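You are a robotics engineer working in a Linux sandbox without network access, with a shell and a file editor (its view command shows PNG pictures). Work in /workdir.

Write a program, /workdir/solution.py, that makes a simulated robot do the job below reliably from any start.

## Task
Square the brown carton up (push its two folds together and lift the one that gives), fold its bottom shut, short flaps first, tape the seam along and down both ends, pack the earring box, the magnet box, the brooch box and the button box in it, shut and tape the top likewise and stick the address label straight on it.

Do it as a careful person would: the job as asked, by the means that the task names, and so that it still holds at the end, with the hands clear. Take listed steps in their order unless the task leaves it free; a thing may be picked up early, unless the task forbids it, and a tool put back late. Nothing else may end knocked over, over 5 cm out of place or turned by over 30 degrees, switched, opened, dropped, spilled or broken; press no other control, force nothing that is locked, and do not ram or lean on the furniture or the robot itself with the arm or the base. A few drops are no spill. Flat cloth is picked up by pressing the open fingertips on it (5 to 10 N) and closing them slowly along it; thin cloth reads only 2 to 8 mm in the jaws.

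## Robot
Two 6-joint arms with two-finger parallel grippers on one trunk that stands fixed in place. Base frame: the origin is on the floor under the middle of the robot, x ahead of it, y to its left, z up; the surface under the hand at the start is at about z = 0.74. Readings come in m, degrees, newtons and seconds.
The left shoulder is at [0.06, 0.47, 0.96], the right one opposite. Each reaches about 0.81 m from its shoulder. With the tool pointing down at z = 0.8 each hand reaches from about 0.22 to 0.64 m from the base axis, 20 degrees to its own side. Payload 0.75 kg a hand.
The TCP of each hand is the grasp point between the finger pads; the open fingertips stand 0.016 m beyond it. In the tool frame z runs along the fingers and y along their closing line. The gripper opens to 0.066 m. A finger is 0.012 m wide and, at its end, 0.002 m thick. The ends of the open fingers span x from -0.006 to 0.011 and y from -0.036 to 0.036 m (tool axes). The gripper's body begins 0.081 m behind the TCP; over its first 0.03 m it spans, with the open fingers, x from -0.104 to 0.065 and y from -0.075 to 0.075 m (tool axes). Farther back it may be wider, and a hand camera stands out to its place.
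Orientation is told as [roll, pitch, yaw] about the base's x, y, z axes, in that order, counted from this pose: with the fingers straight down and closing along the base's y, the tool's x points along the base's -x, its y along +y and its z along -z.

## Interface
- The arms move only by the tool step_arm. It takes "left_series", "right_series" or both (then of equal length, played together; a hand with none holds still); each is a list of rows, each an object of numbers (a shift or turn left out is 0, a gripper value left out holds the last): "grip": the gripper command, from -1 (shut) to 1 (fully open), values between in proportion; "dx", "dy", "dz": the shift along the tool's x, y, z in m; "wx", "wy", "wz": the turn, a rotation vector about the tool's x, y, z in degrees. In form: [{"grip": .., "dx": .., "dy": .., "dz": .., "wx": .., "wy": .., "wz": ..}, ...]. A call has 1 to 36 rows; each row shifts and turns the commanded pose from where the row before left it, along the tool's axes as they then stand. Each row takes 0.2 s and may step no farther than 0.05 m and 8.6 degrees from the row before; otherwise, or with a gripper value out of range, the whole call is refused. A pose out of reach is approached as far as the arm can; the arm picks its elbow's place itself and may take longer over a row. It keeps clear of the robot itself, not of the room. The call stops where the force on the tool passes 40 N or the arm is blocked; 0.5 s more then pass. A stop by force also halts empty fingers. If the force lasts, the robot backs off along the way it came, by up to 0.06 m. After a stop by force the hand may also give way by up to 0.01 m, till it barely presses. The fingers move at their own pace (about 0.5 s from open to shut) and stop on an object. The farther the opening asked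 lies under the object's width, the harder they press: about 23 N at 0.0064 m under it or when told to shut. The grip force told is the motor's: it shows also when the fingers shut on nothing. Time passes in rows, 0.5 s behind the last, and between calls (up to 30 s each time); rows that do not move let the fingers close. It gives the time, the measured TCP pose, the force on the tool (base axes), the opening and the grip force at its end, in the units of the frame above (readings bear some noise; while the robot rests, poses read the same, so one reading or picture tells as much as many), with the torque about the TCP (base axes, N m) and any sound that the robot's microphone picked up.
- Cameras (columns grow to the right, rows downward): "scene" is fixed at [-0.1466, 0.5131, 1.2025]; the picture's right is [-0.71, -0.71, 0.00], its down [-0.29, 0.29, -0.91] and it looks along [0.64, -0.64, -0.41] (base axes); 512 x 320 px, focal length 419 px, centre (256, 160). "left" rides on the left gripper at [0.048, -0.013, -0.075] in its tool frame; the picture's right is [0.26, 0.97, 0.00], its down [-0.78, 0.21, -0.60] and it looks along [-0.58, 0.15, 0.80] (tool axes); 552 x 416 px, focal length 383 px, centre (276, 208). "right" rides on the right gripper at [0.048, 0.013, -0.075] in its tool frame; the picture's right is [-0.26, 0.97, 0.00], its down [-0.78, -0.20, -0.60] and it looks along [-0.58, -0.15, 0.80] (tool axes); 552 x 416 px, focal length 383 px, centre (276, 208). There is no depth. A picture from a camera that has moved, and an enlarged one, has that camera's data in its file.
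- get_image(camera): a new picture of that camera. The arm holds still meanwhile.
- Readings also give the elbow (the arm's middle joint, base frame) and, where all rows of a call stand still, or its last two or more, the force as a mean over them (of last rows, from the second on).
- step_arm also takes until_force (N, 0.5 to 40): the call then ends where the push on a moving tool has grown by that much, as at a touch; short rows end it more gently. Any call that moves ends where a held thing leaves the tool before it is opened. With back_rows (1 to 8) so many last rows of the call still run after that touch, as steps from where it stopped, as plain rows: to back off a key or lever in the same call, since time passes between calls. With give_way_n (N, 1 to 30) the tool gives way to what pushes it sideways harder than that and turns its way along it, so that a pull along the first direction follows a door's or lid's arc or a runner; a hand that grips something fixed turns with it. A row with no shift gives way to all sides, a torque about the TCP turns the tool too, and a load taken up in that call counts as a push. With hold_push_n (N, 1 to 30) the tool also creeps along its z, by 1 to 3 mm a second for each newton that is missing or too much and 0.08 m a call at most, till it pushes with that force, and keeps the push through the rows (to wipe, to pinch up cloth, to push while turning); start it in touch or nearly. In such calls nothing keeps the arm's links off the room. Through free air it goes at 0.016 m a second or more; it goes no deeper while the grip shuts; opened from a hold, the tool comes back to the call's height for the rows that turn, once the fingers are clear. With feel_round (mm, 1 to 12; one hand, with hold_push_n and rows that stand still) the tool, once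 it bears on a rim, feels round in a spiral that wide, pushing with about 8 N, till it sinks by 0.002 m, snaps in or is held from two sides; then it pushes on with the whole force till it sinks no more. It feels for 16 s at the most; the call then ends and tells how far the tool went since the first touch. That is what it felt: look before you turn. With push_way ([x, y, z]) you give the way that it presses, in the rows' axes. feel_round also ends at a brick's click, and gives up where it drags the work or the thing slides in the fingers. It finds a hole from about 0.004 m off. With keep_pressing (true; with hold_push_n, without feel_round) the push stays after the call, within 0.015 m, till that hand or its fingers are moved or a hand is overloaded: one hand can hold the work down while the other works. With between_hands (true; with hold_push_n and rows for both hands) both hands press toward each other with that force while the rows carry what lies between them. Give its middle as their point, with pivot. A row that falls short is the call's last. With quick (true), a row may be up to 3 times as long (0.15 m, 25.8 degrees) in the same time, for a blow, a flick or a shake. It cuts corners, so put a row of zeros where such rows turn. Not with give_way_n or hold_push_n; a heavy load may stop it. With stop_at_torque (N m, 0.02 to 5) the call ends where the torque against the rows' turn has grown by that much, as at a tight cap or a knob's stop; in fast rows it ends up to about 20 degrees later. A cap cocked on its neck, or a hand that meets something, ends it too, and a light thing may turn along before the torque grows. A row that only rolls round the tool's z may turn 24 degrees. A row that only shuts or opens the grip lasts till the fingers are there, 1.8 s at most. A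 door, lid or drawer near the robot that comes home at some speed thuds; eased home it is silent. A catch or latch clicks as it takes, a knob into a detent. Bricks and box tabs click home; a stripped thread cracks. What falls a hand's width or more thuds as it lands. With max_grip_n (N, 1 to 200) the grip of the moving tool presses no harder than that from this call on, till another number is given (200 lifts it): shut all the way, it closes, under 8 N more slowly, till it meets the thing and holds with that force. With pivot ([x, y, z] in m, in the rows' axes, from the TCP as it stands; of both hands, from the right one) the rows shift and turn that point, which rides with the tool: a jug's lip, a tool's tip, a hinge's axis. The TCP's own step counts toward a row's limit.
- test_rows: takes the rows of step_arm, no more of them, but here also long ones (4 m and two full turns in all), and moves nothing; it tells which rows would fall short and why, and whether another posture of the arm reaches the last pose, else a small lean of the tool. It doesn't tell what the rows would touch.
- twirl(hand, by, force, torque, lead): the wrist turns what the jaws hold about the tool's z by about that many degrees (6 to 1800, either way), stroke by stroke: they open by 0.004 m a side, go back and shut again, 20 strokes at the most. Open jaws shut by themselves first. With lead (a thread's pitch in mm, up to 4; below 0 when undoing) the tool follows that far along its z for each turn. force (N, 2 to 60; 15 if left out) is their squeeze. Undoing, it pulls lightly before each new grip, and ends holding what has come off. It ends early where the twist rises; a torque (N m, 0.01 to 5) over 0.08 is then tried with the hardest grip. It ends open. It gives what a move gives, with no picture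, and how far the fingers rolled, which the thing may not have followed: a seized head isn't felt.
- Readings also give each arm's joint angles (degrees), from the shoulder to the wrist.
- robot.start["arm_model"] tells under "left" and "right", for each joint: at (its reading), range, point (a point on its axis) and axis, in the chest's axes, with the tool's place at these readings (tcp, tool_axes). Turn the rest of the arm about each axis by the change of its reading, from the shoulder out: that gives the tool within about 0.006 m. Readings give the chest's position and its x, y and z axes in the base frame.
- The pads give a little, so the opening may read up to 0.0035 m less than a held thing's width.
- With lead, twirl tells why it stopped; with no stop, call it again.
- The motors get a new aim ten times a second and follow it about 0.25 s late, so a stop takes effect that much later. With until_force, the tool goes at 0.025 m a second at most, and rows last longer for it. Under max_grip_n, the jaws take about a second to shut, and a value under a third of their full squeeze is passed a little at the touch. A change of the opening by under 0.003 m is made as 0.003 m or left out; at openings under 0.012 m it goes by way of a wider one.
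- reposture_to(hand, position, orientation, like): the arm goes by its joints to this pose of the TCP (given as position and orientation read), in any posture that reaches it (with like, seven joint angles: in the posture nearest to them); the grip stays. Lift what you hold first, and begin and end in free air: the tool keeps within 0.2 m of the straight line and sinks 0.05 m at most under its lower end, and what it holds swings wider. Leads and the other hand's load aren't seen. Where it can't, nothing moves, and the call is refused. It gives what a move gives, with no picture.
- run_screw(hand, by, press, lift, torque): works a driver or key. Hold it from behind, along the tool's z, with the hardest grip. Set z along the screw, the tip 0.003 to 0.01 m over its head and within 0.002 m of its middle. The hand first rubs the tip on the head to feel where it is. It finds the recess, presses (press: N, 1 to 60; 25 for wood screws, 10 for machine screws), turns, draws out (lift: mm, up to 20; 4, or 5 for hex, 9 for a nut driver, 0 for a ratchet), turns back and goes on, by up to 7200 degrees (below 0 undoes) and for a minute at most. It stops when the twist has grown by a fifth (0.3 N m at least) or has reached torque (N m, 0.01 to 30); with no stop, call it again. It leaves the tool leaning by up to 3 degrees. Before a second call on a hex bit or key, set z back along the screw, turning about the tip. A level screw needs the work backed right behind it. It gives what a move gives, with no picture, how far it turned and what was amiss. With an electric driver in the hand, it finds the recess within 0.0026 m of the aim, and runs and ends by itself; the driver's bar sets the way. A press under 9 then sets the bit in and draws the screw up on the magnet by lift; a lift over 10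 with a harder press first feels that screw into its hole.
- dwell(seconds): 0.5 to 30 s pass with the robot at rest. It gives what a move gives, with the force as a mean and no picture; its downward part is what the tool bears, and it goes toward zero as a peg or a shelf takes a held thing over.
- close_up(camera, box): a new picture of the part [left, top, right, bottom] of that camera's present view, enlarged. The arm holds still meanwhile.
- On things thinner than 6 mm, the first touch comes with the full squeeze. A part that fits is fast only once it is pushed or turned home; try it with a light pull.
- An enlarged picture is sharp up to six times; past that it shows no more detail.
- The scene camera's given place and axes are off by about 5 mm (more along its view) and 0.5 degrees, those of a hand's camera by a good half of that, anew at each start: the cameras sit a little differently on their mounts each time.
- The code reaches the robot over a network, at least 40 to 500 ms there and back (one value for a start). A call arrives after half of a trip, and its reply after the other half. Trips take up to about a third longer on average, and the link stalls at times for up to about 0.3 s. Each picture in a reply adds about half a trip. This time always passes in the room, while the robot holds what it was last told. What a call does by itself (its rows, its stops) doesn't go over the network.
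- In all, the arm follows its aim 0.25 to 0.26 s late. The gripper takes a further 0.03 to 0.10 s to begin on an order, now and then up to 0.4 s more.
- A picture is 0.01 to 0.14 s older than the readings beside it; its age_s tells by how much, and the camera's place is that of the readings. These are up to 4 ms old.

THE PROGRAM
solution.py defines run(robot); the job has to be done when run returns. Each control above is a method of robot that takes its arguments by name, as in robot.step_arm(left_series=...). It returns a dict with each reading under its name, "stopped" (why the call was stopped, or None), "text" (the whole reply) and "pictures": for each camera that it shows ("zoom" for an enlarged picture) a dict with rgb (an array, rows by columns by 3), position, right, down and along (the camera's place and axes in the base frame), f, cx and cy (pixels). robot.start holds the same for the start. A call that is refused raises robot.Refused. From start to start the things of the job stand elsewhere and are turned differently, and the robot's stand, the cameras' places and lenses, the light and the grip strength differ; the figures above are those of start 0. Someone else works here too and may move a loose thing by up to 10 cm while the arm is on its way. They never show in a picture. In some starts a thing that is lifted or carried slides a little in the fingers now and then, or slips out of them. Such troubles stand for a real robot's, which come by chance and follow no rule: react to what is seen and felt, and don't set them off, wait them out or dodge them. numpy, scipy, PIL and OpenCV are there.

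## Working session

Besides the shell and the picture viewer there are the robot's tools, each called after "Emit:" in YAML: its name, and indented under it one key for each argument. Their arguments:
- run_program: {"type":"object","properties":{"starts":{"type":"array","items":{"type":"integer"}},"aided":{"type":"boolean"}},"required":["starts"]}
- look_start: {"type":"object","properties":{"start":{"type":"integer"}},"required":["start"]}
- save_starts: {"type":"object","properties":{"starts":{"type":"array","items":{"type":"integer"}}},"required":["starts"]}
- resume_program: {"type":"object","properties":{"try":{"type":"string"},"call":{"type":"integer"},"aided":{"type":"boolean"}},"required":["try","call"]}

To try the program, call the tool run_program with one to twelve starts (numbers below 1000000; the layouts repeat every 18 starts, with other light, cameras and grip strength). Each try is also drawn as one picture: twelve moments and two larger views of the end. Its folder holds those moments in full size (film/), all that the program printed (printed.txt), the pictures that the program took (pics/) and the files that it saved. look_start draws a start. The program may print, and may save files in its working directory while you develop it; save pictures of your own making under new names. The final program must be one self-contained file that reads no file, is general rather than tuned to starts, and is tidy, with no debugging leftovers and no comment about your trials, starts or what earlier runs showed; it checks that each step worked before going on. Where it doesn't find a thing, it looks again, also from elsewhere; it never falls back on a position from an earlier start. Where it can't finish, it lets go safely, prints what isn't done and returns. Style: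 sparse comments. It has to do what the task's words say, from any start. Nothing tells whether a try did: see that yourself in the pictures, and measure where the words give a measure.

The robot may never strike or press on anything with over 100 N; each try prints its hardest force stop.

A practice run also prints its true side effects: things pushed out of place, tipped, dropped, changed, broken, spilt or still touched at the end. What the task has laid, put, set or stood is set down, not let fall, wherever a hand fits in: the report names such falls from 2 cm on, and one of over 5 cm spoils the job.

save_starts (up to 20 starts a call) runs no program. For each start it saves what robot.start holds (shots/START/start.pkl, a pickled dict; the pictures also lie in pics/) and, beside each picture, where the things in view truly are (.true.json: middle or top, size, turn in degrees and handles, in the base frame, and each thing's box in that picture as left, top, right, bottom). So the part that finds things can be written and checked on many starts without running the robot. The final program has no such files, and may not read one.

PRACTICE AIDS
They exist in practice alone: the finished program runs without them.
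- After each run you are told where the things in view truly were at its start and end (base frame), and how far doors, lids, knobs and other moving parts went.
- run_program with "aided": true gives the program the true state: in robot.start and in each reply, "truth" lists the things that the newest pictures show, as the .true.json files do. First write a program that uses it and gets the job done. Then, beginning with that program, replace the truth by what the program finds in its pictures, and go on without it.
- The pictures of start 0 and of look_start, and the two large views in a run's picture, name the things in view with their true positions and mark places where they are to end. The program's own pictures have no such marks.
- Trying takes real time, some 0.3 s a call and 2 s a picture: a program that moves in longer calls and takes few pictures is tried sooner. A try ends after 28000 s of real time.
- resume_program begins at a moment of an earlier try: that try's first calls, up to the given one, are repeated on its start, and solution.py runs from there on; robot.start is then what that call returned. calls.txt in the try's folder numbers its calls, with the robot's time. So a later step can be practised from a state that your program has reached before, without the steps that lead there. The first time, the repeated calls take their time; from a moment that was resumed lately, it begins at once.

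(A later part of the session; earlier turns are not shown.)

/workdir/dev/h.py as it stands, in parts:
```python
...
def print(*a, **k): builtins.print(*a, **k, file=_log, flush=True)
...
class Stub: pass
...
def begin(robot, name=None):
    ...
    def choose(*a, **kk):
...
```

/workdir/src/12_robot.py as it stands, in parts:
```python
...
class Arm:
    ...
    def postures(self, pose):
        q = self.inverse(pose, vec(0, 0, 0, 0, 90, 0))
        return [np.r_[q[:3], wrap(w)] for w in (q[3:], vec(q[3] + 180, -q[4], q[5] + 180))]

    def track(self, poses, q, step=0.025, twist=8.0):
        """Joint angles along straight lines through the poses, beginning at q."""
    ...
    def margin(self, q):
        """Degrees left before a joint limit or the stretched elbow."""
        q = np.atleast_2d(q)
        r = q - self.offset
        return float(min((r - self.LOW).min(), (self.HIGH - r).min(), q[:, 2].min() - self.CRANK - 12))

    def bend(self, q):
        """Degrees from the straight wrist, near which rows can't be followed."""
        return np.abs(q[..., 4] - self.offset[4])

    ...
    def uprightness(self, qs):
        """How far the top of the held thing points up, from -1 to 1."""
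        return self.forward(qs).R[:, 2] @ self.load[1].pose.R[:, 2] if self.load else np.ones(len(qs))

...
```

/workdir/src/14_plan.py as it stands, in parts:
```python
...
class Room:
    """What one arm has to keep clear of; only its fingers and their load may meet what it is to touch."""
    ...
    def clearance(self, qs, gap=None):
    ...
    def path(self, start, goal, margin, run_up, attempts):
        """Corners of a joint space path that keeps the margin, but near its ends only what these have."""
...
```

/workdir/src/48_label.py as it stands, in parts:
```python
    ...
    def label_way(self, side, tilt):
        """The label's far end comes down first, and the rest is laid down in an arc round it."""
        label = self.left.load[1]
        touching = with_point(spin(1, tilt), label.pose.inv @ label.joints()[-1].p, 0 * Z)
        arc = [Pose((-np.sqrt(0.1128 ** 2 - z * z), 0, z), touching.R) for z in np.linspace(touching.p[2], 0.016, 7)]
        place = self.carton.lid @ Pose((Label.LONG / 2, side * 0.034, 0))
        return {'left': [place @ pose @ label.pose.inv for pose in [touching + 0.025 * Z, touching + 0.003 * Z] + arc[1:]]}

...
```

```bash
cd /workdir && cat src/12_robot.py
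```

```text
# ---------------------------------------------------------------- the robot

class Arm:
    """Kinematics and shape of one arm, its calibration and the state of its command."""
    UPPER, FORE, HAND, CRANK = 0.3059, 0.3, 0.2, 11.31
    LOW = vec(-170, -100, 6, -170, -101, -171)
    HIGH = vec(170, 67, 174, 170, 122, 171)
    FRICTION, BINDING = vec(0.14, 0.38, 0.38, 0.14, 0.18, 0.19), vec(0, 1.05, 0, 0, 0, 0)
    SAG = vec(0, 2.05, 0.8, 7.0, 2.5, 0)
    GIVE = vec(0.3, 0.23, 0.23, 0.6, 0.4, 3.0)
    SWEEP = np.radians([0.6, 0.6, 0.45, 0.25, 0.3, 0.15])
    FINGER = np.array([[0.003, 0.002, 0.010, 0.007], [0.002, 0.005, -0.005, 0.011],
                       [-0.001, 0.009, -0.025, 0.016], [-0.005, 0.013, -0.05, 0.022]])
    PALM = np.array([[x, y, -0.081, 0.014] for x in (-0.019, 0.009) for y in np.linspace(-0.064, 0.064, 6)]
                    + [[-0.082, 0, -0.115, 0.031], [-0.045, 0, -0.135, 0.022]])

    def __init__(self, name, model):
        self.name = name
        self.side = 1 if name == 'left' else -1
        self.shoulder = vec(*model['point'][1]) + vec(0, 0, 0.96)
        self.signs = vec(-self.side, 1, 1, -self.side, 1, -self.side)
        self.offset = np.zeros(6)
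        self.mount = Pose(np.zeros(3))
        self.bias = np.zeros(6)
        self.drift = np.zeros(6)
        self.command = self.goal = self.q = self.read = self.read_q = self.force = self.camera = self.lens = None
        self.gap = 0.066
        self.load, self.held = None, np.zeros((0, 4))
        self.weight, self.centre_of_mass = 0.0, np.zeros(3)

    def chain(self, q):
        """Tool pose, joint axes and a point on each axis, for one posture or many."""
        q = np.transpose(q)
        R = spin(2, q[0])
        elbow = self.shoulder + self.UPPER * (R @ spin(1, q[1] + self.CRANK))[..., 2]
        fore = R @ spin(1, q[1] + q[2] - 90)
        wrist = elbow + self.FORE * fore[..., 0]
        rolled = fore @ spin(0, q[3])
        bent = rolled @ spin(1, q[4])
        tool = bent @ spin(0, q[5]) @ spin(1, 90)
        base = self.shoulder + 0 * elbow
        directions = np.array([R[..., 2], R[..., 1], R[..., 1], fore[..., 0], rolled[..., 1], bent[..., 0]])
        return Pose(wrist + self.HAND * tool[..., 2], tool), directions, np.array([base, base, elbow, wrist, wrist, wrist])

    def forward(self, q):
        return self.chain(q)[0]

    def inverse(self, pose, near):
        w = pose.p - self.HAND * pose.R[:, 2] - self.shoulder
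        a, b = self.UPPER, self.FORE
        d = np.clip(norm(w), 0.05, a + b - 1e-6)
        lift = np.degrees(np.arctan2(w[2], np.hypot(w[0], w[1])) + np.arccos((a * a + d * d - b * b) / (2 * a * d)))
        slope = lift - 180 + np.degrees(np.arccos((a * a + b * b - d * d) / (2 * a * b)))
        q = vec(heading(w), 90 - lift - self.CRANK, lift + self.CRANK - slope, 0, 0, 0)
        M = spin(1, slope) @ spin(2, -q[0]) @ pose.R @ spin(1, -90)
        wrist = np.degrees([np.arctan2(M[1, 0], -M[2, 0]), np.arccos(np.clip(M[0, 0], -1, 1)), np.arctan2(M[0, 1], M[0, 2])])
        options = [near[3:] + wrap(v - near[3:]) for v in (wrist, vec(wrist[0] + 180, -wrist[1], wrist[2] + 180))]
        q[3:] = min(options, key=lambda v: norm(v - near[3:]))
        return q

    def postures(self, pose):
        q = self.inverse(pose, vec(0, 0, 0, 0, 90, 0))
        return [np.r_[q[:3], wrap(w)] for w in (q[3:], vec(q[3] + 180, -q[4], q[5] + 180))]

    def track(self, poses, q, step=0.025, twist=8.0):
        """Joint angles along straight lines through the poses, beginning at q."""
        qs = [q]
        for a, b in zip(poses, poses[1:]):
            shift, angle = a.apart(b)
            n = int(max(shift / step, angle / twist)) + 1
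            for k in range(1, n + 1):
                qs.append(self.inverse(a.toward(b, k / n), qs[-1]))
        return np.array(qs)

    def margin(self, q):
        """Degrees left before a joint limit or the stretched elbow."""
        q = np.atleast_2d(q)
        r = q - self.offset
        return float(min((r - self.LOW).min(), (self.HIGH - r).min(), q[:, 2].min() - self.CRANK - 12))

    def bend(self, q):
        """Degrees from the straight wrist, near which rows can't be followed."""
        return np.abs(q[..., 4] - self.offset[4])

    def hand(self, gap=None):
        """Rows of centre and radius in the tool's frame: 17 for wrist and palm, then the fingers and what they hold."""
        finger = self.FINGER + [0, (self.gap if gap is None else gap) / 2, 0, 0]
        return np.vstack([[[0, 0, -0.16, 0.034], [0, 0, -0.122, 0.034], [0.049, -0.013 * self.side, -0.088, 0.021]],
                          self.PALM, finger, finger * [1, -1, 1, 1], self.held])

    def body(self, q, gap=None):
        """Centres and radii of spheres that cover the arm: 10 for the links, then the hand."""
        (tool, _, joints), hand = self.chain(q), self.hand(gap)
        centres = np.concatenate([np.linspace(joints[1], joints[2], 7, axis=-2)[..., 3:, :],
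                                  np.linspace(joints[2], joints[3], 7, axis=-2)[..., 1:, :],
                                  tool.p[..., None, :] + hand[:, :3] @ np.swapaxes(tool.R, -1, -2)], -2)
        return centres, np.r_[[0.042] * 4, [0.036] * 6, hand[:, 3]]

    def uprightness(self, qs):
        """How far the top of the held thing points up, from -1 to 1."""
        return self.forward(qs).R[:, 2] @ self.load[1].pose.R[:, 2] if self.load else np.ones(len(qs))

    def hulls(self, q):
        """Convex pieces of the arm, for masking pictures."""
        tool = self.forward(q)
        for s in (1, -1):
            yield tool @ np.array([[x, s * (self.gap / 2 + y), 0.0175 - d] for d in np.linspace(0, 0.09, 19)
                                   for x in (-0.0045 - 0.42 * d, 0.0105 + 0.17 * d) for y in (-0.0012, 0.004 + 0.42 * d)])
        ball = Rotation.create_group('O').apply(unit([1, 2, 3])) * 1.3
        centres, radii = self.body(q)
        for group in (np.s_[:4], np.s_[3:10], np.s_[9:12], np.s_[13:25], np.s_[25:27], np.s_[11:13]):
            yield (centres[group, None] + radii[group, None, None] * ball).reshape(-1, 3)

    def bearing(self, pose, force, at=None):
        """The aim with which the soft joints, standing at pose, push with that force."""
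        q = self.inverse(pose, self.q)
        tool, directions, points = self.chain(q)
        torque = (directions * np.cross((pose.p if at is None else at) - points, force)).sum(1)
        return pose @ tool.inv @ self.forward(q + self.GIVE * torque)

    def motor_aim(self, q, drift):
        """The pose to command so that the sagging, sticking joints arrive at q."""
        tool, directions, points = self.chain(q)
        lever = lambda j, p: np.cross(p - points[j], -Z) @ directions[j]
        hand = tool.p - 0.11 * tool.R[:, 2]
        load = vec(0, 0.4 * lever(1, points[2]) + 0.6 * lever(1, points[3]), 0.4 * lever(2, points[3]), 0, 0, 0)
        load += [0.7 * lever(j, hand) for j in range(6)]
        carried = self.weight * vec(*[lever(j, tool @ self.centre_of_mass) for j in range(6)])
        friction = self.FRICTION + self.BINDING * np.abs(load + 0.11 * carried)
        return self.forward(q - self.offset - self.SAG * load - self.GIVE * carried + friction * drift + self.bias)

    def take(self, reading):
        self.read = Pose(reading[self.name + '_position'], rpy(*reading[self.name + '_orientation']))
        near = np.delete(reading[self.name + '_joint angles'], 2) * self.signs
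        self.read_q = self.inverse(self.read, near)
        self.gap = reading[self.name + '_finger_gap']
        self.force = vec(*reading[self.name + '_force'])

    @property
    def now(self):
        return self.forward(self.read_q + self.offset)

    def rebase(self):
        self.q = self.read_q + self.offset
        self.goal = self.forward(self.q)

    def true_camera(self, pose, read_q):
        return self.forward(read_q + self.offset) @ self.forward(read_q).inv @ pose @ self.mount


class Rig:
    """Both arms and the cameras, in calibrated coordinates."""

    def __init__(self, robot):
        self.robot = robot
        self.arms = {h: Arm(h, robot.start['arm_model'][h]) for h in HANDS}
        self.left, self.right = self.arms['left'], self.arms['right']
        self.scene = Camera(robot.start['pictures']['scene'])
        self.take(robot.start)
        for arm in self.arms.values():
            arm.rebase()
            arm.command = arm.read
            arm.camera = Camera(robot.start['pictures'][arm.name])
            arm.lens = arm.read.inv @ arm.camera.pose

    def take(self, reading):
        self.reading = reading
        for arm in self.arms.values():
            arm.take(reading)

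    def call(self, name, **arguments):
        reply = getattr(self.robot, name)(**arguments)
        if 'left_position' in reply:
            self.take(reply)
        return reply

    def look(self, name, box=None):
        if box is None:
            view = Camera(self.call('get_image', camera=name)['pictures'][name])
        else:
            view = Camera(self.call('close_up', camera=name, box=[int(b) for b in box])['pictures']['zoom'])
        view.name, view.told = name, view.pose
        if name == 'scene':
            view.pose = self.scene.pose
        else:
            arm = self.arms[name]
            view.read_q = arm.read_q
            view.pose = arm.true_camera(view.told, view.read_q)
        for arm in self.arms.values():
            for k, hull in enumerate(arm.hulls(arm.read_q + arm.offset)):
                if k < 2 or arm.name != name:
                    view.hide(hull)
        return view

    def reposture(self, hand, q):
        """Goes by the joints, which also pins the commanded pose down."""
        arm = self.arms[hand]
        arm.drift = np.sign(q - arm.q)
        aim = arm.motor_aim(q, arm.drift)
        angles = Rotation.from_matrix(aim.R @ DOWN).as_euler('xyz', degrees=True)
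        self.call('reposture_to', hand=hand, position=aim.p.tolist(), orientation=angles.tolist(),
                  like=np.insert((q - arm.offset) * arm.signs, 2, 0).tolist())
        arm.command, arm.q, arm.goal = aim, q.copy(), arm.forward(q)

    def move(self, left=None, right=None, step=0.03, twist=7.0, **options):
        """Straight lines through the given poses."""
        ways = {h: w if isinstance(w, list) else [w] for h, w in zip(HANDS, (left, right)) if w is not None}
        tracks = {h: [] for h in ways}
        at = {h: self.arms[h].goal for h in ways}
        q = {h: self.arms[h].q for h in ways}
        for leg in zip(*ways.values()):
            spans = np.array([at[h].apart(to) for h, to in zip(ways, leg)]).max(0)
            n = max(1, int(np.ceil(max(spans[0] / step, spans[1] / twist) - 1e-6)))
            for h, to in zip(ways, leg):
                for k in range(1, n + 1):
                    q[h] = self.arms[h].inverse(at[h].toward(to, k / n), q[h])
                    tracks[h].append(q[h])
                at[h] = to
        self.play(tracks, **options)

    def swing(self, left=None, right=None, pace=6.5, **options):
        """Straight lines in joint space to the given joint angles."""
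        ends = {h: q for h, q in zip(HANDS, (left, right)) if q is not None}
        n = max(1, int(np.ceil(max(np.abs(q - self.arms[h].q).max() for h, q in ends.items()) / pace)))
        self.play({h: list(np.linspace(self.arms[h].q, q, n + 1)[1:]) for h, q in ends.items()}, **options)

    def play(self, tracks, grip=None, rest=0, **options):
        grips = grip if isinstance(grip, dict) else {h: grip for h in tracks}
        steps = {}
        for h, track in tracks.items():
            arm = self.arms[h]
            q, drift, steps[h] = arm.q, arm.drift, []
            for to in track + track[-1:] * rest:
                if arm.margin(to) < min(-2.0, arm.margin(q) - 0.01):
                    raise Trouble(f'a place is out of reach of the {h} arm')
                drift = np.clip(drift + (to - q) / 0.12, -1, 1)
                steps[h].append((to, drift, arm.motor_aim(to, drift)))
                q = to
        rows = {h: [] for h in tracks}
        last = {h: self.arms[h].command for h in tracks}
        for group in zip(*steps.values()):
            spans = np.array([last[h].apart(s[2]) for h, s in zip(tracks, group)]).max(0)
            n = max(1, int(np.ceil(max(spans[0] / 0.048, spans[1] / 8.4))))
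            for h, (q, drift, aim) in zip(tracks, group):
                rows[h] += [(q, drift, last[h].toward(aim, k / n)) for k in range(1, n + 1)]
                last[h] = aim
        for first in range(0, len(next(iter(rows.values()))), 36):
            series = {}
            for h in tracks:
                arm, series[h + '_series'] = self.arms[h], []
                for q, drift, aim in rows[h][first:first + 36]:
                    d = arm.command.inv @ aim
                    row = dict(zip(('dx', 'dy', 'dz', 'wx', 'wy', 'wz'), np.r_[d.p, rotvec(d.R)].tolist()))
                    if grips.get(h) is not None:
                        row['grip'] = float(grips[h])
                    series[h + '_series'].append(row)
                    arm.command, arm.q, arm.drift = aim, q, drift
                arm.goal = arm.forward(arm.q)
            reply = self.call('step_arm', **series, **options)
            short = 'out of reach' in reply['text']
            if short or reply['stopped']:
                for h in tracks:
                    arm = self.arms[h]
                    arm.command = arm.read
                    arm.rebase()
                    if short:
                        with suppress(self.robot.Refused):
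                            self.reposture(h, arm.q)
                raise (Trouble if reply['stopped'] else Strayed)('a move stopped short: ' + (reply['stopped'] or 'out of reach'))

    def grip(self, hand, gap, rest=1, **options):
        value = np.clip(gap / 0.033 - 1, -1, 1)
        self.play({hand: [self.arms[hand].q]}, grip=value, rest=rest, **options)
        return self.arms[hand].gap

    def settle(self, *hands, within=0.0015, tries=3):
        """Takes up what the joints still lack of the goal; for free air."""
        for _ in range(tries):
            late = [h for h in hands if self.arms[h].now.apart(self.arms[h].goal)[0] > within
                    or self.arms[h].now.apart(self.arms[h].goal)[1] > within * 500]
            if not late:
                break
            for h in late:
                arm = self.arms[h]
                error = np.clip(arm.q - arm.read_q - arm.offset, -2, 2)
                back = (error * arm.drift < 0) & (np.abs(error) > 0.15)
                arm.bias = np.clip(arm.bias + np.where(error * arm.drift > 0, 0.9, 0.6 * back) * error, -3, 3)
                arm.drift = np.where(back | (error * arm.drift > 0), np.sign(error), arm.drift)
            self.play({h: [self.arms[h].q] for h in late})
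```

```bash
cd /workdir && cat dev/h.py | head -120; ls ck | grep -E "_(32|45|40|43|23)(\.|$)" | tr '\n' ' '
```

```text
import os; os.environ['OMP_NUM_THREADS'] = os.environ['OPENBLAS_NUM_THREADS'] = '1'
import re, sys, os, pickle, json, time, builtins, subprocess
sys.dont_write_bytecode = True
import glob, types
m = types.ModuleType('m'); sys.modules['m'] = m
_src = ''.join(open(f).read() for f in sorted(glob.glob('/workdir/src/*.py')))
import linecache; linecache.cache['m.py'] = (len(_src), None, _src.splitlines(True), 'm.py')
exec(compile(_src, 'm.py', 'exec'), m.__dict__)
from m import *
cv2.setNumThreads(1); np.set_printoptions(precision=4, suppress=True, linewidth=200)
INRUN = '/runs/' in os.getcwd()
_log = open('log.txt', 'w') if INRUN else None
def print(*a, **k): builtins.print(*a, **k, file=_log, flush=True)
m.print = print
_call = Rig.call
def call(s, name, **k):
    r = _call(s, name, **k); s.n = getattr(s, 'n', 0) + 1; note(s, r)
    if INRUN and name == 'step_arm' and not r.get('stopped'):
        with open('lag.txt', 'a') as f:
            for h, a in s.arms.items():
                if h + '_series' in k: f.write(' '.join(map(str, np.round(np.r_[s.n, a.side, a.inverse(a.command, a.read_q), a.read_q, a.force, r[h + '_torque'], a.drift, a.weight], 3))) + '\n')
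    if r.get('stopped'): print('   STOP', s.n, r['stopped'][:150])
    extra = [l for l in r['text'].split('\n') if not l.startswith(('clock', 'left_', 'right_', 'left joints', 'right joints', 'chest', 'stops so far', 'taken', 'stopped')) and 'times; it has' not in l]
    if extra: print('   TEXT', s.n, extra)
    return r
Rig.call = call
_look = Rig.look
def look(s, name, box=None):
    v = _look(s, name, box); v.truth = {k: t for k, t in s.truth.items() if t['n'] == s.n}; v.n = s.n
    if INRUN:
        os.makedirs('v', exist_ok=True); w = copy.copy(v); w.free = w.free.astype(np.float16); pickle.dump(w, open(f'v/{s.n:03d}_{name}.pkl', 'wb'))
    return v
Rig.look = look
def note(s, r):
    if not hasattr(s, 'truth'): s.truth = {}
    for t in r.get('truth') or []: s.truth[t['name'].replace('brown carton ', '')] = dict(t, n=getattr(s, 'n', 0))
def show(s, *hs):
    for h in hs or HANDS:
        a = s.arms[h]; T = a.now
        print(f"#{s.n} {h[0]} {np.round(T.p, 3)} err {np.round((T.p - a.goal.p) * 1000, 1)} {np.round(rotvec(T.R @ a.goal.R.T), 1)} F {np.round(a.force)} gap {a.gap} q {np.round(a.read_q).astype(int)}")
def state(s, tag=''):
    T = s.truth; c = T.get('brown carton')
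    out = f"   {tag}#{s.n} carton {c['centre']} yaw {c['yaw']} tilt {c['tilt']}{'' if c['n'] == s.n else ' OLD'} " if c else f'   {tag}'
    for n, t in sorted(T.items(), key=lambda kv: kv[0].split()[1:] + kv[0].split()[:1]):
        if 'now' in t and t['n'] == s.n: out += ''.join(w[0] for w in n.split()[:2]) + f"={t['now']:.0f} "
    print(out)
def zoom_at(s, p, half):
    c = s.scene; u, v = c.project(p); r = c.f * half / ((p - c.pose.p) @ c.pose.R[:, 2])
    return s.look('scene', [max(0, u - 1.6 * r), max(0, v - r), min(512, u + 1.6 * r), min(320, v + r)])
class Stub: pass
Top = getattr(m, 'Job', None) or getattr(m, 'Seer', None) or Mover
def mark(s, name, **extra):
    rb = s.robot; s.robot = Stub(); s.robot.start = getattr(s, 'start0', None)
    s.extra = dict(getattr(s, 'extra', {}), **extra)
    pickle.dump(s, open(f'/workdir/ck/{name}.pkl', 'wb')); s.robot = rb
    print('MARK', name, 'call', s.n, os.path.basename(os.getcwd()))
def begin(robot, name=None):
    if name:
        s = pickle.load(open(name if '/' in name else f'/workdir/ck/{name}.pkl', 'rb')); s.robot = robot; s.__class__ = Top
        if robot is None: s.robot = Stub()
        s.robot.start = s.start0
        if robot is None: s.robot.Refused = KeyError
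        s.__dict__ = dict(steadied=False, unrolling=False, stacks={1: 0.0, -1: 0.0}) | s.__dict__
        for a in s.arms.values(): a.__dict__ = dict(Arm(a.name, s.start0['arm_model'][a.name]).__dict__, **a.__dict__)
        for a in s.arms.values():
            a.camera = Camera(s.start0['pictures'][a.name]); a.lens = Pose(s.start0[a.name + '_position'], rpy(*s.start0[a.name + '_orientation'])).inv @ a.camera.pose
        for t in getattr(s, 'things', {}).values():
            if isinstance(t, Carton) and not hasattr(t, 'taped'): t.taped = frozenset()
        s.things = {**getattr(s, 'things', {}), **fixtures(s)}
        for t in s.things.values(): t.outlines = {}
        for k in BOXES:
            if k in s.things and not isinstance(s.things[k], Box): s.things[k] = Box(k, s.things[k].pose)
        if 'gun' in s.things: s.things['gun'].parts = GUN
        for a in s.arms.values():
            if a.load and a.load[0] == 'gun': a.load[1].parts = GUN; a.load[1].outlines = {}
    else:
        s = Top(robot); s.n = 0; s.start0 = robot.start; s.extra = {}; note(s, robot.start)
    return s
def fresh():
    st = pickle.load(open('/workdir/shots/0/start.pkl', 'rb')); rb = Stub(); rb.start = st
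    s = Top(rb); s.start0 = st; s.n = 0; s.extra = {}; s.truth = {}
    return s
def last(k=1): return subprocess.getoutput(f'/workdir/dev/L {k}')
def views(run=None):
    run = run or last()
    if '/' not in run: run = '/workdir/runs/' + run
    V = {int(os.path.basename(f).split('_')[0]): pickle.load(open(f, 'rb')) for f in sorted(glob.glob(run + '/v/*.pkl'))}
    for v in V.values():
        v.free = v.free.astype(np.float32) if hasattr(v, 'free') else np.where(v.clear, 9, 0).astype(np.float32)
    return dict(sorted(V.items()))
def sheet(ims, cols=3, scale=1.0, out='/workdir/tmp/m.png', labels=None):
    from PIL import Image, ImageDraw
    L = []
    for i, a in enumerate(ims):
        lab = labels[i] if labels else ''
        if hasattr(a, 'rgb'): lab = lab or f'{getattr(a, "n", "")} {getattr(a, "name", "")}'; a = a.rgb
        im = Image.fromarray(a).convert('RGB'); im = im.resize((int(im.width * scale), int(im.height * scale)), Image.LANCZOS)
        ImageDraw.Draw(im).text((3, 3), lab, fill=(255, 255, 0)); L.append(im)
    w = max(i.width for i in L); rows = [L[i:i + cols] for i in range(0, len(L), cols)]; hs = [max(i.height for i in r) for r in rows]
    W = Image.new('RGB', (w * min(cols, len(L)), sum(hs)))
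    for j, r in enumerate(rows):
        for i, im in enumerate(r): W.paste(im, (i * w, sum(hs[:j])))
    W.save(out)
def up(v, k):
    w = Stub(); w.rgb = cv2.resize(cv2.convertScaleAbs(v.rgb, alpha=1.25), None, fx=k, fy=k, interpolation=cv2.INTER_CUBIC); w.v = v; w.k = k; w.n = getattr(v, 'n', ''); w.name = getattr(v, 'name', '')
    return w
def line(w, P, col=(255, 0, 0), closed=False):
    P = np.asarray(P)
    if (((P - w.v.pose.p) @ w.v.pose.R[:, 2]) < 0.005).any(): return
    uv = (w.v.project(P) + 0.5) * w.k - 0.5
    cv2.polylines(w.rgb, [np.round(np.clip(uv, -9000, 9000) * 16).astype(np.int32)], closed, col, 1, cv2.LINE_AA, 4)
def cuboid(w, T, lo, hi, col=(255, 0, 0)):
    for z in (lo[2], hi[2]): line(w, T @ np.array([[lo[0], lo[1], z], [hi[0], lo[1], z], [hi[0], hi[1], z], [lo[0], hi[1], z]]), col, True)
    for x in (lo[0], hi[0]):
        for y in (lo[1], hi[1]): line(w, T @ np.array([[x, y, lo[2]], [x, y, hi[2]]]), col)
def tpose(t): return Pose(t['centre'], turn(Z * t['yaw']))
def cam_mount(g, hand):
    a0 = Pose(g.start0[hand + '_position'], rpy(*g.start0[hand + '_orientation']))
    return a0.inv @ Camera(g.start0['pictures'][hand]).pose @ g.arms[hand].mount
def shot(g, hand, p, half):
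clear_23.pkl clear_32.pkl clear_40.pkl clear_43.pkl clear_45.pkl fill_32.pkl fill_40.pkl fill_45.pkl label_40.pkl label_45.pkl seal2_32.pkl seal2_40.pkl seal2_45.pkl seal_32.pkl seal_40.pkl seal_45.pkl see_23.pkl see_32.pkl see_40.pkl see_43.pkl see_45.pkl shut2_32.pkl shut2_40.pkl shut2_45.pkl shut_32.pkl shut_40.pkl shut_45.pkl stand_32.pkl stand_40.pkl stand_45.pkl trouble1_23.pkl trouble1_32.pkl trouble1_40.pkl trouble1_43.pkl trouble1_45.pkl trouble2_23.pkl trouble2_32.pkl trouble2_40.pkl trouble2_43.pkl trouble2_45.pkl trouble3_23.pkl trouble3_32.pkl trouble3_40.pkl trouble3_43.pkl trouble3_45.pkl turn_32.pkl turn_40.pkl turn_45.pkl 
```

```bash
cd /workdir && grep -n -A14 "== label" runs/086_start32/log.txt | cut -c1-220 | head -60
```

```text
258:== label 841 1523.8 09:15
259-#842 take the label: [22, -90] {l: (20, 16)} 0s
260-   unm #845-846 feeder [575,103,742] yaw -87 d2 a0.95/149 s1.3 err [0,0,0] 0.4 0s
261-#851 hold the label up: [-1, 27] {l: (21, 26)} 0s
262-   path left 0.023 FAILED ends [19. 19.]
263-   path left 0.01 FAILED ends [19. 19.]
264-TROUBLE 851 label Trouble('no free way for the left arm')
265-      at stick_label > lay_label > enter > travel > route
266-MARK trouble1_32 call 851 086_start32
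267-   obs #853-854 label [463,99,940] yaw 3 d3 a0.90/47 s2.0 err [-1,1,0] yaw -0.2 droop 17 true 36 [0.878, 0.939] 0s
268-   obs #856-857 carton [412,-135,791] yaw -41 roll 180 [89,90,90,90,90,90,90,90,90] d1 a0.72/89 s1.9 err [-1,0,1] 0.2  0s
269:== label 857 1586.0 09:19
270-#857 hold the label up: [-1, 27] {l: (21, 26)} 0s
271-   path left 0.023 FAILED ends [37. 19.]
272-   path left 0.01 FAILED ends [37. 19.]
273-TROUBLE 857 label Trouble('no free way for the left arm')
274-      at stick_label > lay_label > enter > travel > route
275-MARK trouble2_32 call 857 086_start32
276-   obs #858-859 label [464,103,944] yaw 2 d4 a0.90/47 s2.2 err [0,5,-5] yaw -1.6 droop 15 true 36 [0.887, 0.949] 1s
277-   obs #861-862 carton [412,-135,791] yaw -41 roll 180 [89,90,90,90,90,90,90,90,90] d0 a0.73/88 s1.9 err [-1,0,1] 0.2  0s
278:== label 862 1630.7 09:22
279-#862 hold the label up: [-1, 27] {l: (21, 26)} 0s
280-   path left 0.023 FAILED ends [37. 19.]
281-   path left 0.01 FAILED ends [37. 19.]
282-TROUBLE 862 label Trouble('no free way for the left arm')
283-      at stick_label > lay_label > enter > travel > route
284-MARK trouble3_32 call 862 086_start32
285-   obs #863-864 label [463,104,946] yaw 2 d2 a0.90/48 s2.2 err [-1,6,-5] yaw -1.9 droop 15 true 36 [0.891, 0.952] 1s
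286-   obs #866-867 carton [412,-136,791] yaw -41 roll 180 [89,90,90,90,90,90,90,90,90] d0 a0.74/88 s1.9 err [-1,0,1] 0.2  0s
287:== label 867 1675.4 09:25
288-#867 hold the label up: [-1, 27] {l: (21, 26)} 0s
289-   path left 0.023 FAILED ends [37. 19.]
290-   path left 0.01 FAILED ends [37. 19.]
291-TROUBLE 867 label Trouble('no free way for the left arm')
292-      at stick_label > lay_label > enter > travel > route
293-   obs #868-869 label [466,103,946] yaw 2 d3 a0.92/46 s2.2 err [2,5,-6] yaw -1.8 droop 16 true 36 [0.892, 0.953] 0s
294-   obs #871-872 carton [412,-136,791] yaw -41 roll 180 [89,90,90,90,90,90,90,90,90] d0 a0.76/88 s1.9 err [-1,0,1] 0.2  0s
295-#872 put the label back: [] {l: (21, 7)} 0s
296-UNDONE ['stick the label on'] 878 1737.5 09:29 cpu 285
```

```bash
cd /workdir && cat > tmp/lb.py <<'E'
import sys; sys.path.insert(0,'dev')
from h import *
for ck in sys.argv[1:]:
    g = begin(None, ck)
    options = [(abs(tilt - 27) / 40 + 0.1 * (side > 0), side, tilt) for side in (1, -1) for tilt in (27, 33, 40)]
    ch, tr = g.choose(g.label_way, options, None, ['carton'])
    a = g.left
    print(ck, ch, 'q', np.round(a.q), 'goal', np.round(tr['left'][0]), 'upr', a.uprightness(np.array([a.q, tr['left'][0]])))
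    for side in (1,-1):
        P = g.label_way(side, 27)['left']
        for q in a.postures(P[0]):
            qs = a.track(P, q)
            print('   ', side, np.round(q), round(a.margin(qs)), round(a.bend(qs).min()))
    qs = np.linspace(a.q, tr['left'][0], 9); room = Room(g, 'left')
    print(np.round(a.uprightness(qs), 2), np.round(room.clearance(qs)*1000))
E
python3 tmp/lb.py trouble1_32 trouble3_32 trouble1_45 trouble1_40 2>&1 | tail -40; grep -A4 TROUBLE runs/086_start45/log.txt runs/086_start40/log.txt | grep -E "TROUBLE| at " | cut -c1-170; grep -h "take the label" runs/08[16]*/log.txt
```

```text
trouble1_32 [-1, 27] q [-61.  33.  99.  91.  56. 143.] goal [ -71.   41.   73. -103.  -27.    0.] upr [0.9298 0.891 ]
    1 [-64.  35.  83. -91. -20. -10.] 26 21
    1 [-64.  35.  83.  89.  20. 170.] 2 20
    -1 [ -71.   41.   73. -103.  -27.    0.] 21 27
    -1 [ -71.   41.   73.   77.   27. -180.] -37 26
[ 0.93  0.6   0.04 -0.46 -0.6  -0.3   0.26  0.75  0.89] [ 19.   5. -33. -17. -15. -14.   9.  24.  19.]
trouble3_32 [-1, 27] q [-60.  29.  98.  87.  56. 149.] goal [ -71.   42.   70. -107.  -29.    3.] upr [0.93  0.891]
    1 [-65.  36.  81. -97. -22.  -5.] 26 22
    1 [-65.  36.  81.  83.  22. 175.] -2 21
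    -1 [ -71.   42.   70. -107.  -29.    3.] 21 29
    -1 [ -71.   42.   70.   73.   29. -177.] -33 27
[ 0.93  0.6   0.   -0.52 -0.67 -0.35  0.24  0.75  0.89] [ 37.   6. -15. -14. -16.  12.  28.  28.  19.]
Traceback (most recent call last):
  File "/workdir/tmp/lb.py", line 6, in <module>
    ch, tr = g.choose(g.label_way, options, None, ['carton'])
             ~~~~~~~~^^^^^^^^^^^^^^^^^^^^^^^^^^^^^^^^^^^^^^^^
  File "m.py", line 851, in choose
    score, tracks, ways = 1 - cost, {}, way(*choices)
                                        ~~~^^^^^^^^^^
  File "m.py", line 2151, in label_way
    label = self.left.load[1]
            ~~~~~~~~~~~~~~^^^
TypeError: 'NoneType' object is not subscriptable
runs/086_start45/log.txt:TROUBLE 576 fill Trouble('no way to pick the brooch box up')
runs/086_start45/log.txt-      at fill > pack > take_box > reach > enter
runs/086_start45/log.txt:TROUBLE 830 seal2 Trouble('the tape does not cover the seam')
runs/086_start45/log.txt-      at seal
runs/086_start45/log.txt:TROUBLE 962 label Trouble('no free way for the left arm')
runs/086_start45/log.txt-      at stick_label > lay_label > enter > travel > route
runs/086_start45/log.txt:TROUBLE 968 label Trouble('no free way for the left arm')
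runs/086_start45/log.txt-      at stick_label > lay_label > enter > travel > route
runs/086_start45/log.txt:TROUBLE 973 label Trouble('no free way for the left arm')
runs/086_start45/log.txt-      at stick_label > lay_label > enter > travel > route
runs/086_start40/log.txt:TROUBLE 297 seal Trouble('a move stopped short: stopped in row 8 (right hand): the held thing left the tool; the commanded pose is now the measur
runs/086_start40/log.txt-      at seal > take_gun > move > play
runs/086_start40/log.txt:TROUBLE 601 fill Trouble('a move stopped short: stopped in row 4 (left hand): the held thing left the tool; the commanded pose is now the measure
runs/086_start40/log.txt-      at fill > pack > take_box > move > play
runs/086_start40/log.txt:TROUBLE 838 label Trouble('no free way for the left arm')
runs/086_start40/log.txt-      at stick_label > lay_label > enter > travel > route
runs/086_start40/log.txt:TROUBLE 844 label Trouble('no free way for the left arm')
runs/086_start40/log.txt-      at stick_label > lay_label > enter > travel > route
#1069 take the label: [22, 90] {l: (28, 22)} 0s
#980 take the label: [22, -90] {l: (20, 14)} 0s
#1009 take the label: [35, -90] {l: (5, 11)} 0s
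#883 take the label: [22, -90] {l: (24, 16)} 0s
#1318 take the label: [22, 90] {l: (29, 26)} 0s
#749 take the label: [22, -90] {l: (25, 18)} 0s
#903 take the label: [22, 90] {l: (19, 29)} 0s
#842 take the label: [22, -90] {l: (20, 16)} 0s
#837 take the label: [22, 90] {l: (24, 19)} 0s
#745 take the label: [22, 90] {l: (31, 31)} 0s
#850 take the label: [22, 90] {l: (13, 27)} 0s
#826 take the label: [22, -90] {l: (19, 13)} 0s
#953 take the label: [22, -90] {l: (25, 19)} 0s
```

```bash
cd /workdir && cat src/40_job.py
```

```text
# ---------------------------------------------------------------- the job

TIP = vec(0.003, 0, 0.016)


def with_point(R, point, at):
    """The tool pose with axes R that puts its own point at the given place."""
    return Pose(at - R @ point, R)


class Job(Seer):
    def __init__(self, robot):
        super().__init__(robot)
        self.steadied = self.unrolling = False
        self.stacks = {1: 0.0, -1: 0.0}

    @property
    def carton(self):
        return self.things['carton']

    def reach(self, name, way, options, what, gap=None, touch=(), instead=dict, **more):
        """Brings the hands to the start of the best way and looks again, till the thing is where it was planned for."""
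        self.review()
        for attempt in range(4):
            choices = self.enter(way, options, what, gap, (name, *touch), instead(), **more)
            ways = self.unmoved(name) and way(*choices)
            if ways:
                self.move(**{h: poses[0] for h, poses in ways.items()}, rest=1)
                self.settle(*ways)
                return choices
            self.follow(name)
        raise Trouble(f'the {name} does not stay in place')

    def along(self, ways, part, **options):
        return self.move(**{h: poses[part] for h, poses in ways.items()}, **options)

    def room_for(self, *placings, name='carton'):
        others = Solid([b for other, t in self.things.items() if other not in (name, 'table') for b in t.blocks()])
        return others.distance(np.vstack([thing.outline() for thing in placings])).min()

    # ------------------------------------------------------------ moving the carton

    @staticmethod
    def clasp(carton, arm, roll, slant, swing):
        """The fingertips bear on an end wall, so that the wrist has room for a quarter turn."""
        R = spin(0, swing - (roll + carton.roll) / 2) @ spin(1, arm.side * (slant - 90)) @ spin(2, 90 - 90 * arm.side) @ DOWN
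        return [carton.middle @ with_point(R, TIP * [-1, 1, 1], vec(-arm.side * (Carton.END + out), 0, -0.022 * (roll == -180)))
                for out in (0.025, -0.007)]

    @staticmethod
    def cage(carton, arm, diagonal, lean, azimuth, flip):
        """The open fingers have an upright edge of the carton between them."""
        out = vec(-arm.side, diagonal * arm.side, 0)
        toward = spin(2, heading(out) + azimuth * diagonal) @ Y
        R = turn(lean * toward) @ spin(2, heading(out) + flip) @ DOWN
        tips = np.array([[(x, y, 0.016) for x in (-0.004, 0.01)] for y in (-0.033, 0.033)]) @ R.T
        inmost = (tips * out).min(1).max(0)
        on = carton.lid @ Pose(out * (vec(Carton.END, Carton.SIDE, 0) - inmost) - Z * (0.018 + tips[..., 2].max()), R)
        hand = np.delete(arm.hand(0.066), [17, 18, 21, 22], 0)
        if (Solid(carton.blocks()).distance(on @ hand[:, :3]) - hand[:, 3] * np.where(np.arange(len(hand)) < 17, 1.2, 0.5)).min() > 0:
            return [on + carton.lid.R @ out * 0.022, on]

    def carry_plan(self, get_carton, places, roll):
        """Way and options for both hands to roll the carton by a quarter turn, or to slide it."""
        rolling = roll != get_carton().roll

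        @cache
        def route(carton, place):
            stops = [carton.resting(*s) for s in np.linspace((*carton.middle.p[:2], carton.yaw, carton.roll), (*place, roll), 9)]
            poses = [s.middle + 0.015 * rolling * Z for s in stops] + [stops[-1].middle - 0.003 * rolling * Z]
            return [pose @ stops[0].middle.inv for pose in poses] if self.room_for(*stops[1:]) > min(0.01, self.room_for(carton)) else None

        @cache
        def holds(carton, grip):
            return [(self.clasp if rolling else self.cage)(carton, arm, *grip) for arm in self.arms.values()]

        def way(place, grip):
            moves, both = route(get_carton(), place), holds(get_carton(), grip)
            if moves and all(both):
                return {hand: [off, on] + [move @ on for move in moves] + [moves[-1] @ off] for hand, (off, on) in zip(HANDS, both)}

        grips = ([(abs(swing) / 150 + (slant - 10) / 60, (roll, slant, swing)) for slant in (10, 16) for swing in (0, -15, 15)]
                 if rolling else [(abs(grip[1] - 32) / 200 + abs(grip[2] - 30) / 200, grip)
                                  for grip in product((1, -1), (20, 32, 44, 56), (15, 30, 40), (0, 180))])
        return way, [(cost + more, tuple(place), grip) for cost, *place in places for more, grip in grips]

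    def carry(self, places, roll):
        way, options = self.carry_plan(lambda: self.carton, places, roll)
        place, grip = self.reach('carton', way, options, 'move the carton', 0.066, instead=lambda: {'carton': None})
        ways, before = way(place, grip), self.carton
        self.along(ways, np.s_[1:2], step=0.008, rest=1)
        self.along(ways, np.s_[2:-1], step=0.014, twist=4, rest=2)
        self.along(ways, np.s_[-1:], step=0.008, rest=1)
        self.things['carton'] = before.resting(*place, roll)
        self.observe('carton', [before.resting(*place, before.roll)])

    def can_carry(self, carton, places, roll, least):
        return self.choose(*self.carry_plan(lambda: carton, places, roll), 0.066, ['carton'], {'carton': None}, enough=0, least=least)

    def bring(self, roll, places, near=0.015):
        """Carries the carton till it stands at one of the places (cost, x, y, yaw), rolled as asked."""
        for attempt in range(7):
            carton = self.carton
            if carton.roll == roll and any(norm(carton.middle.p[:2] - (x, y)) < near and abs(carton.yaw - yaw) < 350 * near
                                           for cost, x, y, yaw in places if cost < 0.1 + attempt):
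                return
            square_on = abs(carton.yaw + 90) < 30 or carton.roll == 90
            to = carton.roll + int(np.clip(roll - carton.roll, -90, 90)) * square_on
            if self.can_carry(carton, places, to, 0.15 * (attempt < 2 and carton.roll == 90)):
                self.carry(places, to)
            elif carton.roll % 180 == 0:
                self.carry([(cost + abs(y - carton.middle.p[1]), x, y, yaw) for y in (-0.08, -0.03) for cost, x, y, yaw in self.bench(y)], carton.roll)
            else:
                self.draw_near(places, to)
        raise Trouble('the carton cannot be brought into place')

    def draw_near(self, places, roll):
        """One hand drags the lying carton to where both can take it."""
        carton = self.carton
        shifts = sorted(np.array(list(product(np.arange(-0.1, 0.07, 0.02), np.arange(-0.09, 0.16, 0.03), [0]))), key=norm)
        for least, shift in product((0.4, 0.1), shifts):
            there = carton.at(carton.pose + shift)
            if (norm(shift) > 0.01 and there.middle.p[0] > self.edge + 0.08 and self.drag_way(0, shift)
                    and self.can_carry(there, places[:1] + places[9:10], roll, least)):
                return self.drag(shift)
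        raise Trouble('there is no room to take the carton')

    def bench(self, y=-0.03):
        return [(abs(dx) * 5 + abs(dy) * 3 + abs(turned) / 100, self.depth + dx, y + dy, turned - 88)
                for dx, dy, turned in product((0, -0.02, 0.02), (0, -0.025, 0.025), (0, 10))]

    # ------------------------------------------------------------ flaps

    def short_flaps(self, most):
        def tip(arm, side, aside, angle, off):
            lid, a, lean = self.carton.lid, np.radians(angle), np.interp(angle, (90, 135, 170), (30, 15, -3))
            R = spin(1, -arm.side * lean) @ spin(0, 15 * side) @ spin(2, 90 * side) @ DOWN
            u = 0.1065 - 0.04 * np.sin(a) + off * np.cos(a)
            return lid @ with_point(R, TIP, vec(-arm.side * u, side * aside, 0.04 * np.cos(a) + off * np.sin(a) - 0.0045))

        def way(side, aside):
            first = min(self.carton.upper[1::2].min() - 10, 60)
            steps = [(first, 0.02)] + [(a, 0.004) for a in np.linspace(first, most, 14)] + [(a, 0.008) for a in np.linspace(most, 60, 8)]
            return {h: [tip(arm, side, aside, *step) for step in steps] for h, arm in self.arms.items()}

        options = [(abs(aside - 0.025) * 10, side, aside) for side in (1, -1) for aside in (0.025, 0.015)]
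        ways = way(*self.reach('carton', way, options, 'fold the short flaps', 0.0,
                               instead=lambda: {'carton': self.carton.folded(1, most)}))
        self.along(ways, np.s_[1:15], step=0.012, rest=1)
        self.call('dwell', seconds=4)
        self.along(ways, np.s_[15:], step=0.015, rest=1)
        self.things['carton'] = self.carton.folded(1, most - 70)
        self.observe('carton', angles=self.carton.upper_index[1::2])

    def long_flaps(self, to):
        """Folds both long flaps to that angle, below 0 outward; spread ones are raised by their edges, between open jaws."""
        face, gap = np.sign(to), 0.04 * (0 < to < 90)

        def tips(arm, side, lean, apart):
            first, R = self.carton.long_flap(side * arm.side), spin(1, -arm.side * lean) @ spin(2, 90 - 90 * arm.side) @ DOWN
            steps = [(first, 0.018)] + [(a, 0.004) for a in np.linspace(first, to, 10)] + [(to, -0.006)]
            for angle, off in steps + [(a, 0.01) for a in np.linspace(to, to - face * 50, 4)]:
                sin, cos, off = np.sin(np.radians(angle)), np.cos(np.radians(angle)), face * off
                if gap:
                    v, z = 0.0785 - gap / 2 - sin * (0.076 if sin < 0 else 0.058) + off, 0.056 * cos
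                else:
                    v, z = 0.0765 - 0.06 * sin + (off + face * 0.006) * cos, 0.06 * cos + off * sin
                yield self.carton.lid @ with_point(R, vec(0.009, 0, 0.016), vec(-arm.side * apart, side * arm.side * v, z))

        def way(*choices):
            ways = {hand: list(tips(arm, *choices)) for hand, arm in self.arms.items()}
            return {hand: [poses[0] + 0.03 * Z] + poses + [poses[-1] + 0.03 * Z] for hand, poses in ways.items()}

        options = [(abs(lean - 42) / 60 + (apart - 0.04) * 10, side, lean, apart)
                   for side, lean, apart in product((1, -1), (42, 34, 50), (0.04, 0.055))]
        ways = way(*self.reach('carton', way, options, 'fold the long flaps', gap,
                               instead=lambda: {'carton': self.carton.folded(0, to)}))
        self.along(ways, np.s_[1:13], step=0.01, rest=1)
        self.call('dwell', seconds=4)
        self.along(ways, np.s_[13:], step=0.012, rest=1)
        self.things['carton'] = self.carton.folded(0, to - face * 40)
        self.observe('carton', angles=self.carton.upper_index[::2])

    def shut(self, places):
        for most in (160, 166, 172):
            if self.carton.upper[1::2].min() < 82:
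                if self.carton.upper[::2].max() > 15:
                    self.long_flaps(-60)
                self.bring(self.carton.roll, places, near=0.03)
                self.short_flaps(most)
            if self.carton.upper[1::2].min() > 82:
                if self.carton.upper[::2].min() < -12:
                    self.long_flaps(35)
                self.long_flaps(90)
                if self.carton.upper[::2].min() > 30:
                    return
        raise Trouble('the flaps do not fold')

    # ------------------------------------------------------------ boxes

    def box_way(self, name, hand):
        def way(turned, askew, tilt, sway, off):
            box = self.things[name]
            pose = (box.pose @ Pose(0 * Z, spin(2, turned)) @ Pose((off, 0, max(box.size[2] - 0.008, 0.022)), spin(2, askew))
                    @ Pose(0 * Z, spin(0, sway) @ spin(1, -tilt) @ DOWN))
            return {hand: [pose - 0.04 * pose.R[:, 2] + 0.02 * Z, pose, pose + 0.04 * Z]}
        return way

    def box_grips(self, name, packing=False):
        length = self.things[name].size[0]
        ways = product(range(0, 360, 90 if length < 0.055 else 180), *(((0,), (22, 26), (0,), (0,)) if packing else
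                       ((0, 15, -15), (22, 10, 0, 35, -15, 46, -30, -42), (0, 13, -13), (0, length / 2 - 0.017, 0.017 - length / 2))))
        return [(abs(tilt - 22) / 300 + abs(sway) / 60 + abs(askew) / 60 + 0.12 * bool(off), turned, askew, tilt, sway, off)
                for turned, askew, tilt, sway, off in ways]

    def can_take(self, name, hand, packing=False, instead=None, least=0.1):
        return self.choose(self.box_way(name, hand), self.box_grips(name, packing), 0.066, [name, 'table', 'beyond'], instead, enough=0, least=least)

    def take_box(self, name, hand, packing=False):
        way = self.box_way(name, hand)
        for attempt in range(4):
            grip = self.reach(name, way, self.box_grips(name, packing), f'pick the {name} up', 0.066, ['table', 'beyond'])
            (_, on, above), box = way(*grip)[hand], self.things[name]
            self.move(**{hand: on}, step=0.012, rest=1)
            if abs(self.grip(hand, 0, rest=4, max_grip_n=14) - box.size[1]) < 0.006:
                self.hold(hand, name, box.at(box.pose.about(on.p, grip[1] * Z)))
                self.move(**{hand: above}, step=0.015, rest=1)
                if self.holds(hand):
                    return
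            self.let_go(hand, 0.066)
            self.move(**{hand: above}, step=0.015, rest=1)
            self.observe(name)
        raise Trouble(f'the {name} cannot be picked up')

    def holds(self, hand):
        return self.arms[hand].gap > 0.012

    def let_go(self, hand, gap):
        arm = self.arms[hand]
        if arm.load:
            self.things[arm.load[0]] = self.known(arm.load[0])
        arm.load, arm.held, arm.weight = None, np.zeros((0, 4)), 0.0
        self.grip(hand, gap, rest=2)

    def box_grip(self, hand):
        """The tool in the frame of the box it holds, that frame turned so that x runs across the jaws."""
        grip = self.arms[hand].load[1].pose.inv
        return Pose(0 * Z, spin(2, -90 * round((heading(grip.R[:, 1]) - 90) / 90))) @ grip

    def set_down(self, hand, places, instead=None):
        """Sets the held box down at one of the places (cost, x, y), with room for fingers at it and its neighbours."""
        self.check_grip(self.arms[hand].load[0])
        name, box = self.arms[hand].load
        others = [t for other, t in {**self.things, **(instead or {})}.items() if other not in ('table', 'beyond')]
        solid = Solid([b for t in others for b in t.blocks()]
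                      + [Block(t.pose, (-0.014, -0.047, 0), (0.014, 0.047, 0.02)) for t in others if isinstance(t, Box)])
        outline, grip = box.at(Pose(0 * Z)).blocks()[0].points(0.015), self.box_grip(hand)

        def way(x, y, yaw):
            place = flat(x, y, yaw)
            points = place @ outline
            if points[:, 0].min() > self.edge and points[:, 1].max() < 0.355 and solid.distance(points).min() > 0.008:
                return {hand: [place @ grip + Z * up for up in (0.05, 0.0005)]}

        options = [(cost + 0.03 * (yaw % 90 > 0) + 0.2 * (norm(self.known(name).pose.p[:2] - (x, y)) < 0.02), x, y, yaw)
                   for cost, x, y in places for yaw in range(0, 360, 30)]
        above, on = way(*self.enter(way, options, f'put the {name} aside', None, ['table', 'beyond'], instead, enough=0.3))[hand]
        self.settle(hand)
        self.move(**{hand: on}, step=0.01, rest=2)
        self.let_go(hand, 0.066)
        self.move(**{hand: above}, step=0.015, rest=1)
        self.observe(name)

    def put_by(self, hand):
        """The right hand puts its box within the left one's reach, the left hand out of the carton's way."""
        if hand == 'right':
            self.set_down(hand, [(np.hypot(x - 0.34, y - 0.02) * 3, x, y)
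                                 for x, y in product(np.arange(0.29, 0.48, 0.02), np.arange(-0.08, 0.12, 0.02))])
        else:
            self.set_down(hand, [((0.33 - y) * 3 + abs(x - self.edge) * 0.3, x, y)
                                 for x, y in product(self.edge + np.arange(0.027, 0.3, 0.015), np.arange(0.2, 0.331, 0.016))],
                          {'later': self.open_carton()})

    def park(self, name):
        for hand in ('right', 'left')[bool(self.can_take(name, 'left') or not self.can_take(name, 'right')):]:
            self.take_box(name, hand)
            self.put_by(hand)

    def pack(self, name):
        """Sets the box on the lower of two stacks, which stand in the middle to leave the short flaps room."""
        if not self.can_take(name, 'left', packing=True):
            self.park(name)
        self.take_box(name, 'left', packing=True)
        length, width, height = self.left.load[1].size
        side, under = min(self.stacks.items(), key=lambda stack: stack[1])

        def way():
            floor = self.carton.lid - Z * (2 * Carton.LID - Carton.BOARD - under)
            place = floor @ Pose(Y * side * (Carton.WIDE / 2 - length / 2 - 0.003), spin(2, side * 90))
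            inward = floor.R[:, 1] * -side
            return {'left': [place @ self.box_grip('left') + inward * a + Z * up for a, up in
                             ((0.012, 0.16 - under), (0.012, 0.1 - under), (0.006, 0.07 - under), (0, 0.03), (0, -0.002))]}

        self.reach('carton', way, [(0,)], f'pack the {name}', touch=[*BOXES, 'table'])
        self.check_grip(name)
        self.enter(way, [(0,)], f'pack the {name}', touch=[*BOXES, 'carton', 'table'])
        poses = way()['left']
        self.move(left=poses[1:], step=0.01, rest=2)
        self.let_go('left', width + 0.008)
        self.move(left=[poses[-1] + 0.03 * Z] + poses[-3::-1], step=0.015, rest=1)
        if self.find_box(name):
            self.stacks[side] += height

    def find_box(self, name):
        """Strikes the box off if it is in the carton, and tells so; else finds it outside."""
        if self.carton.roll != -180 or not self.contains(name):
            self.observe(name)
            if (np.abs(self.carton.lid.inv @ self.things[name].pose.p + Carton.LID * Z) > (0.09, 0.06, Carton.LID)).any():
                return False
        return bool(self.things.pop(name))
```

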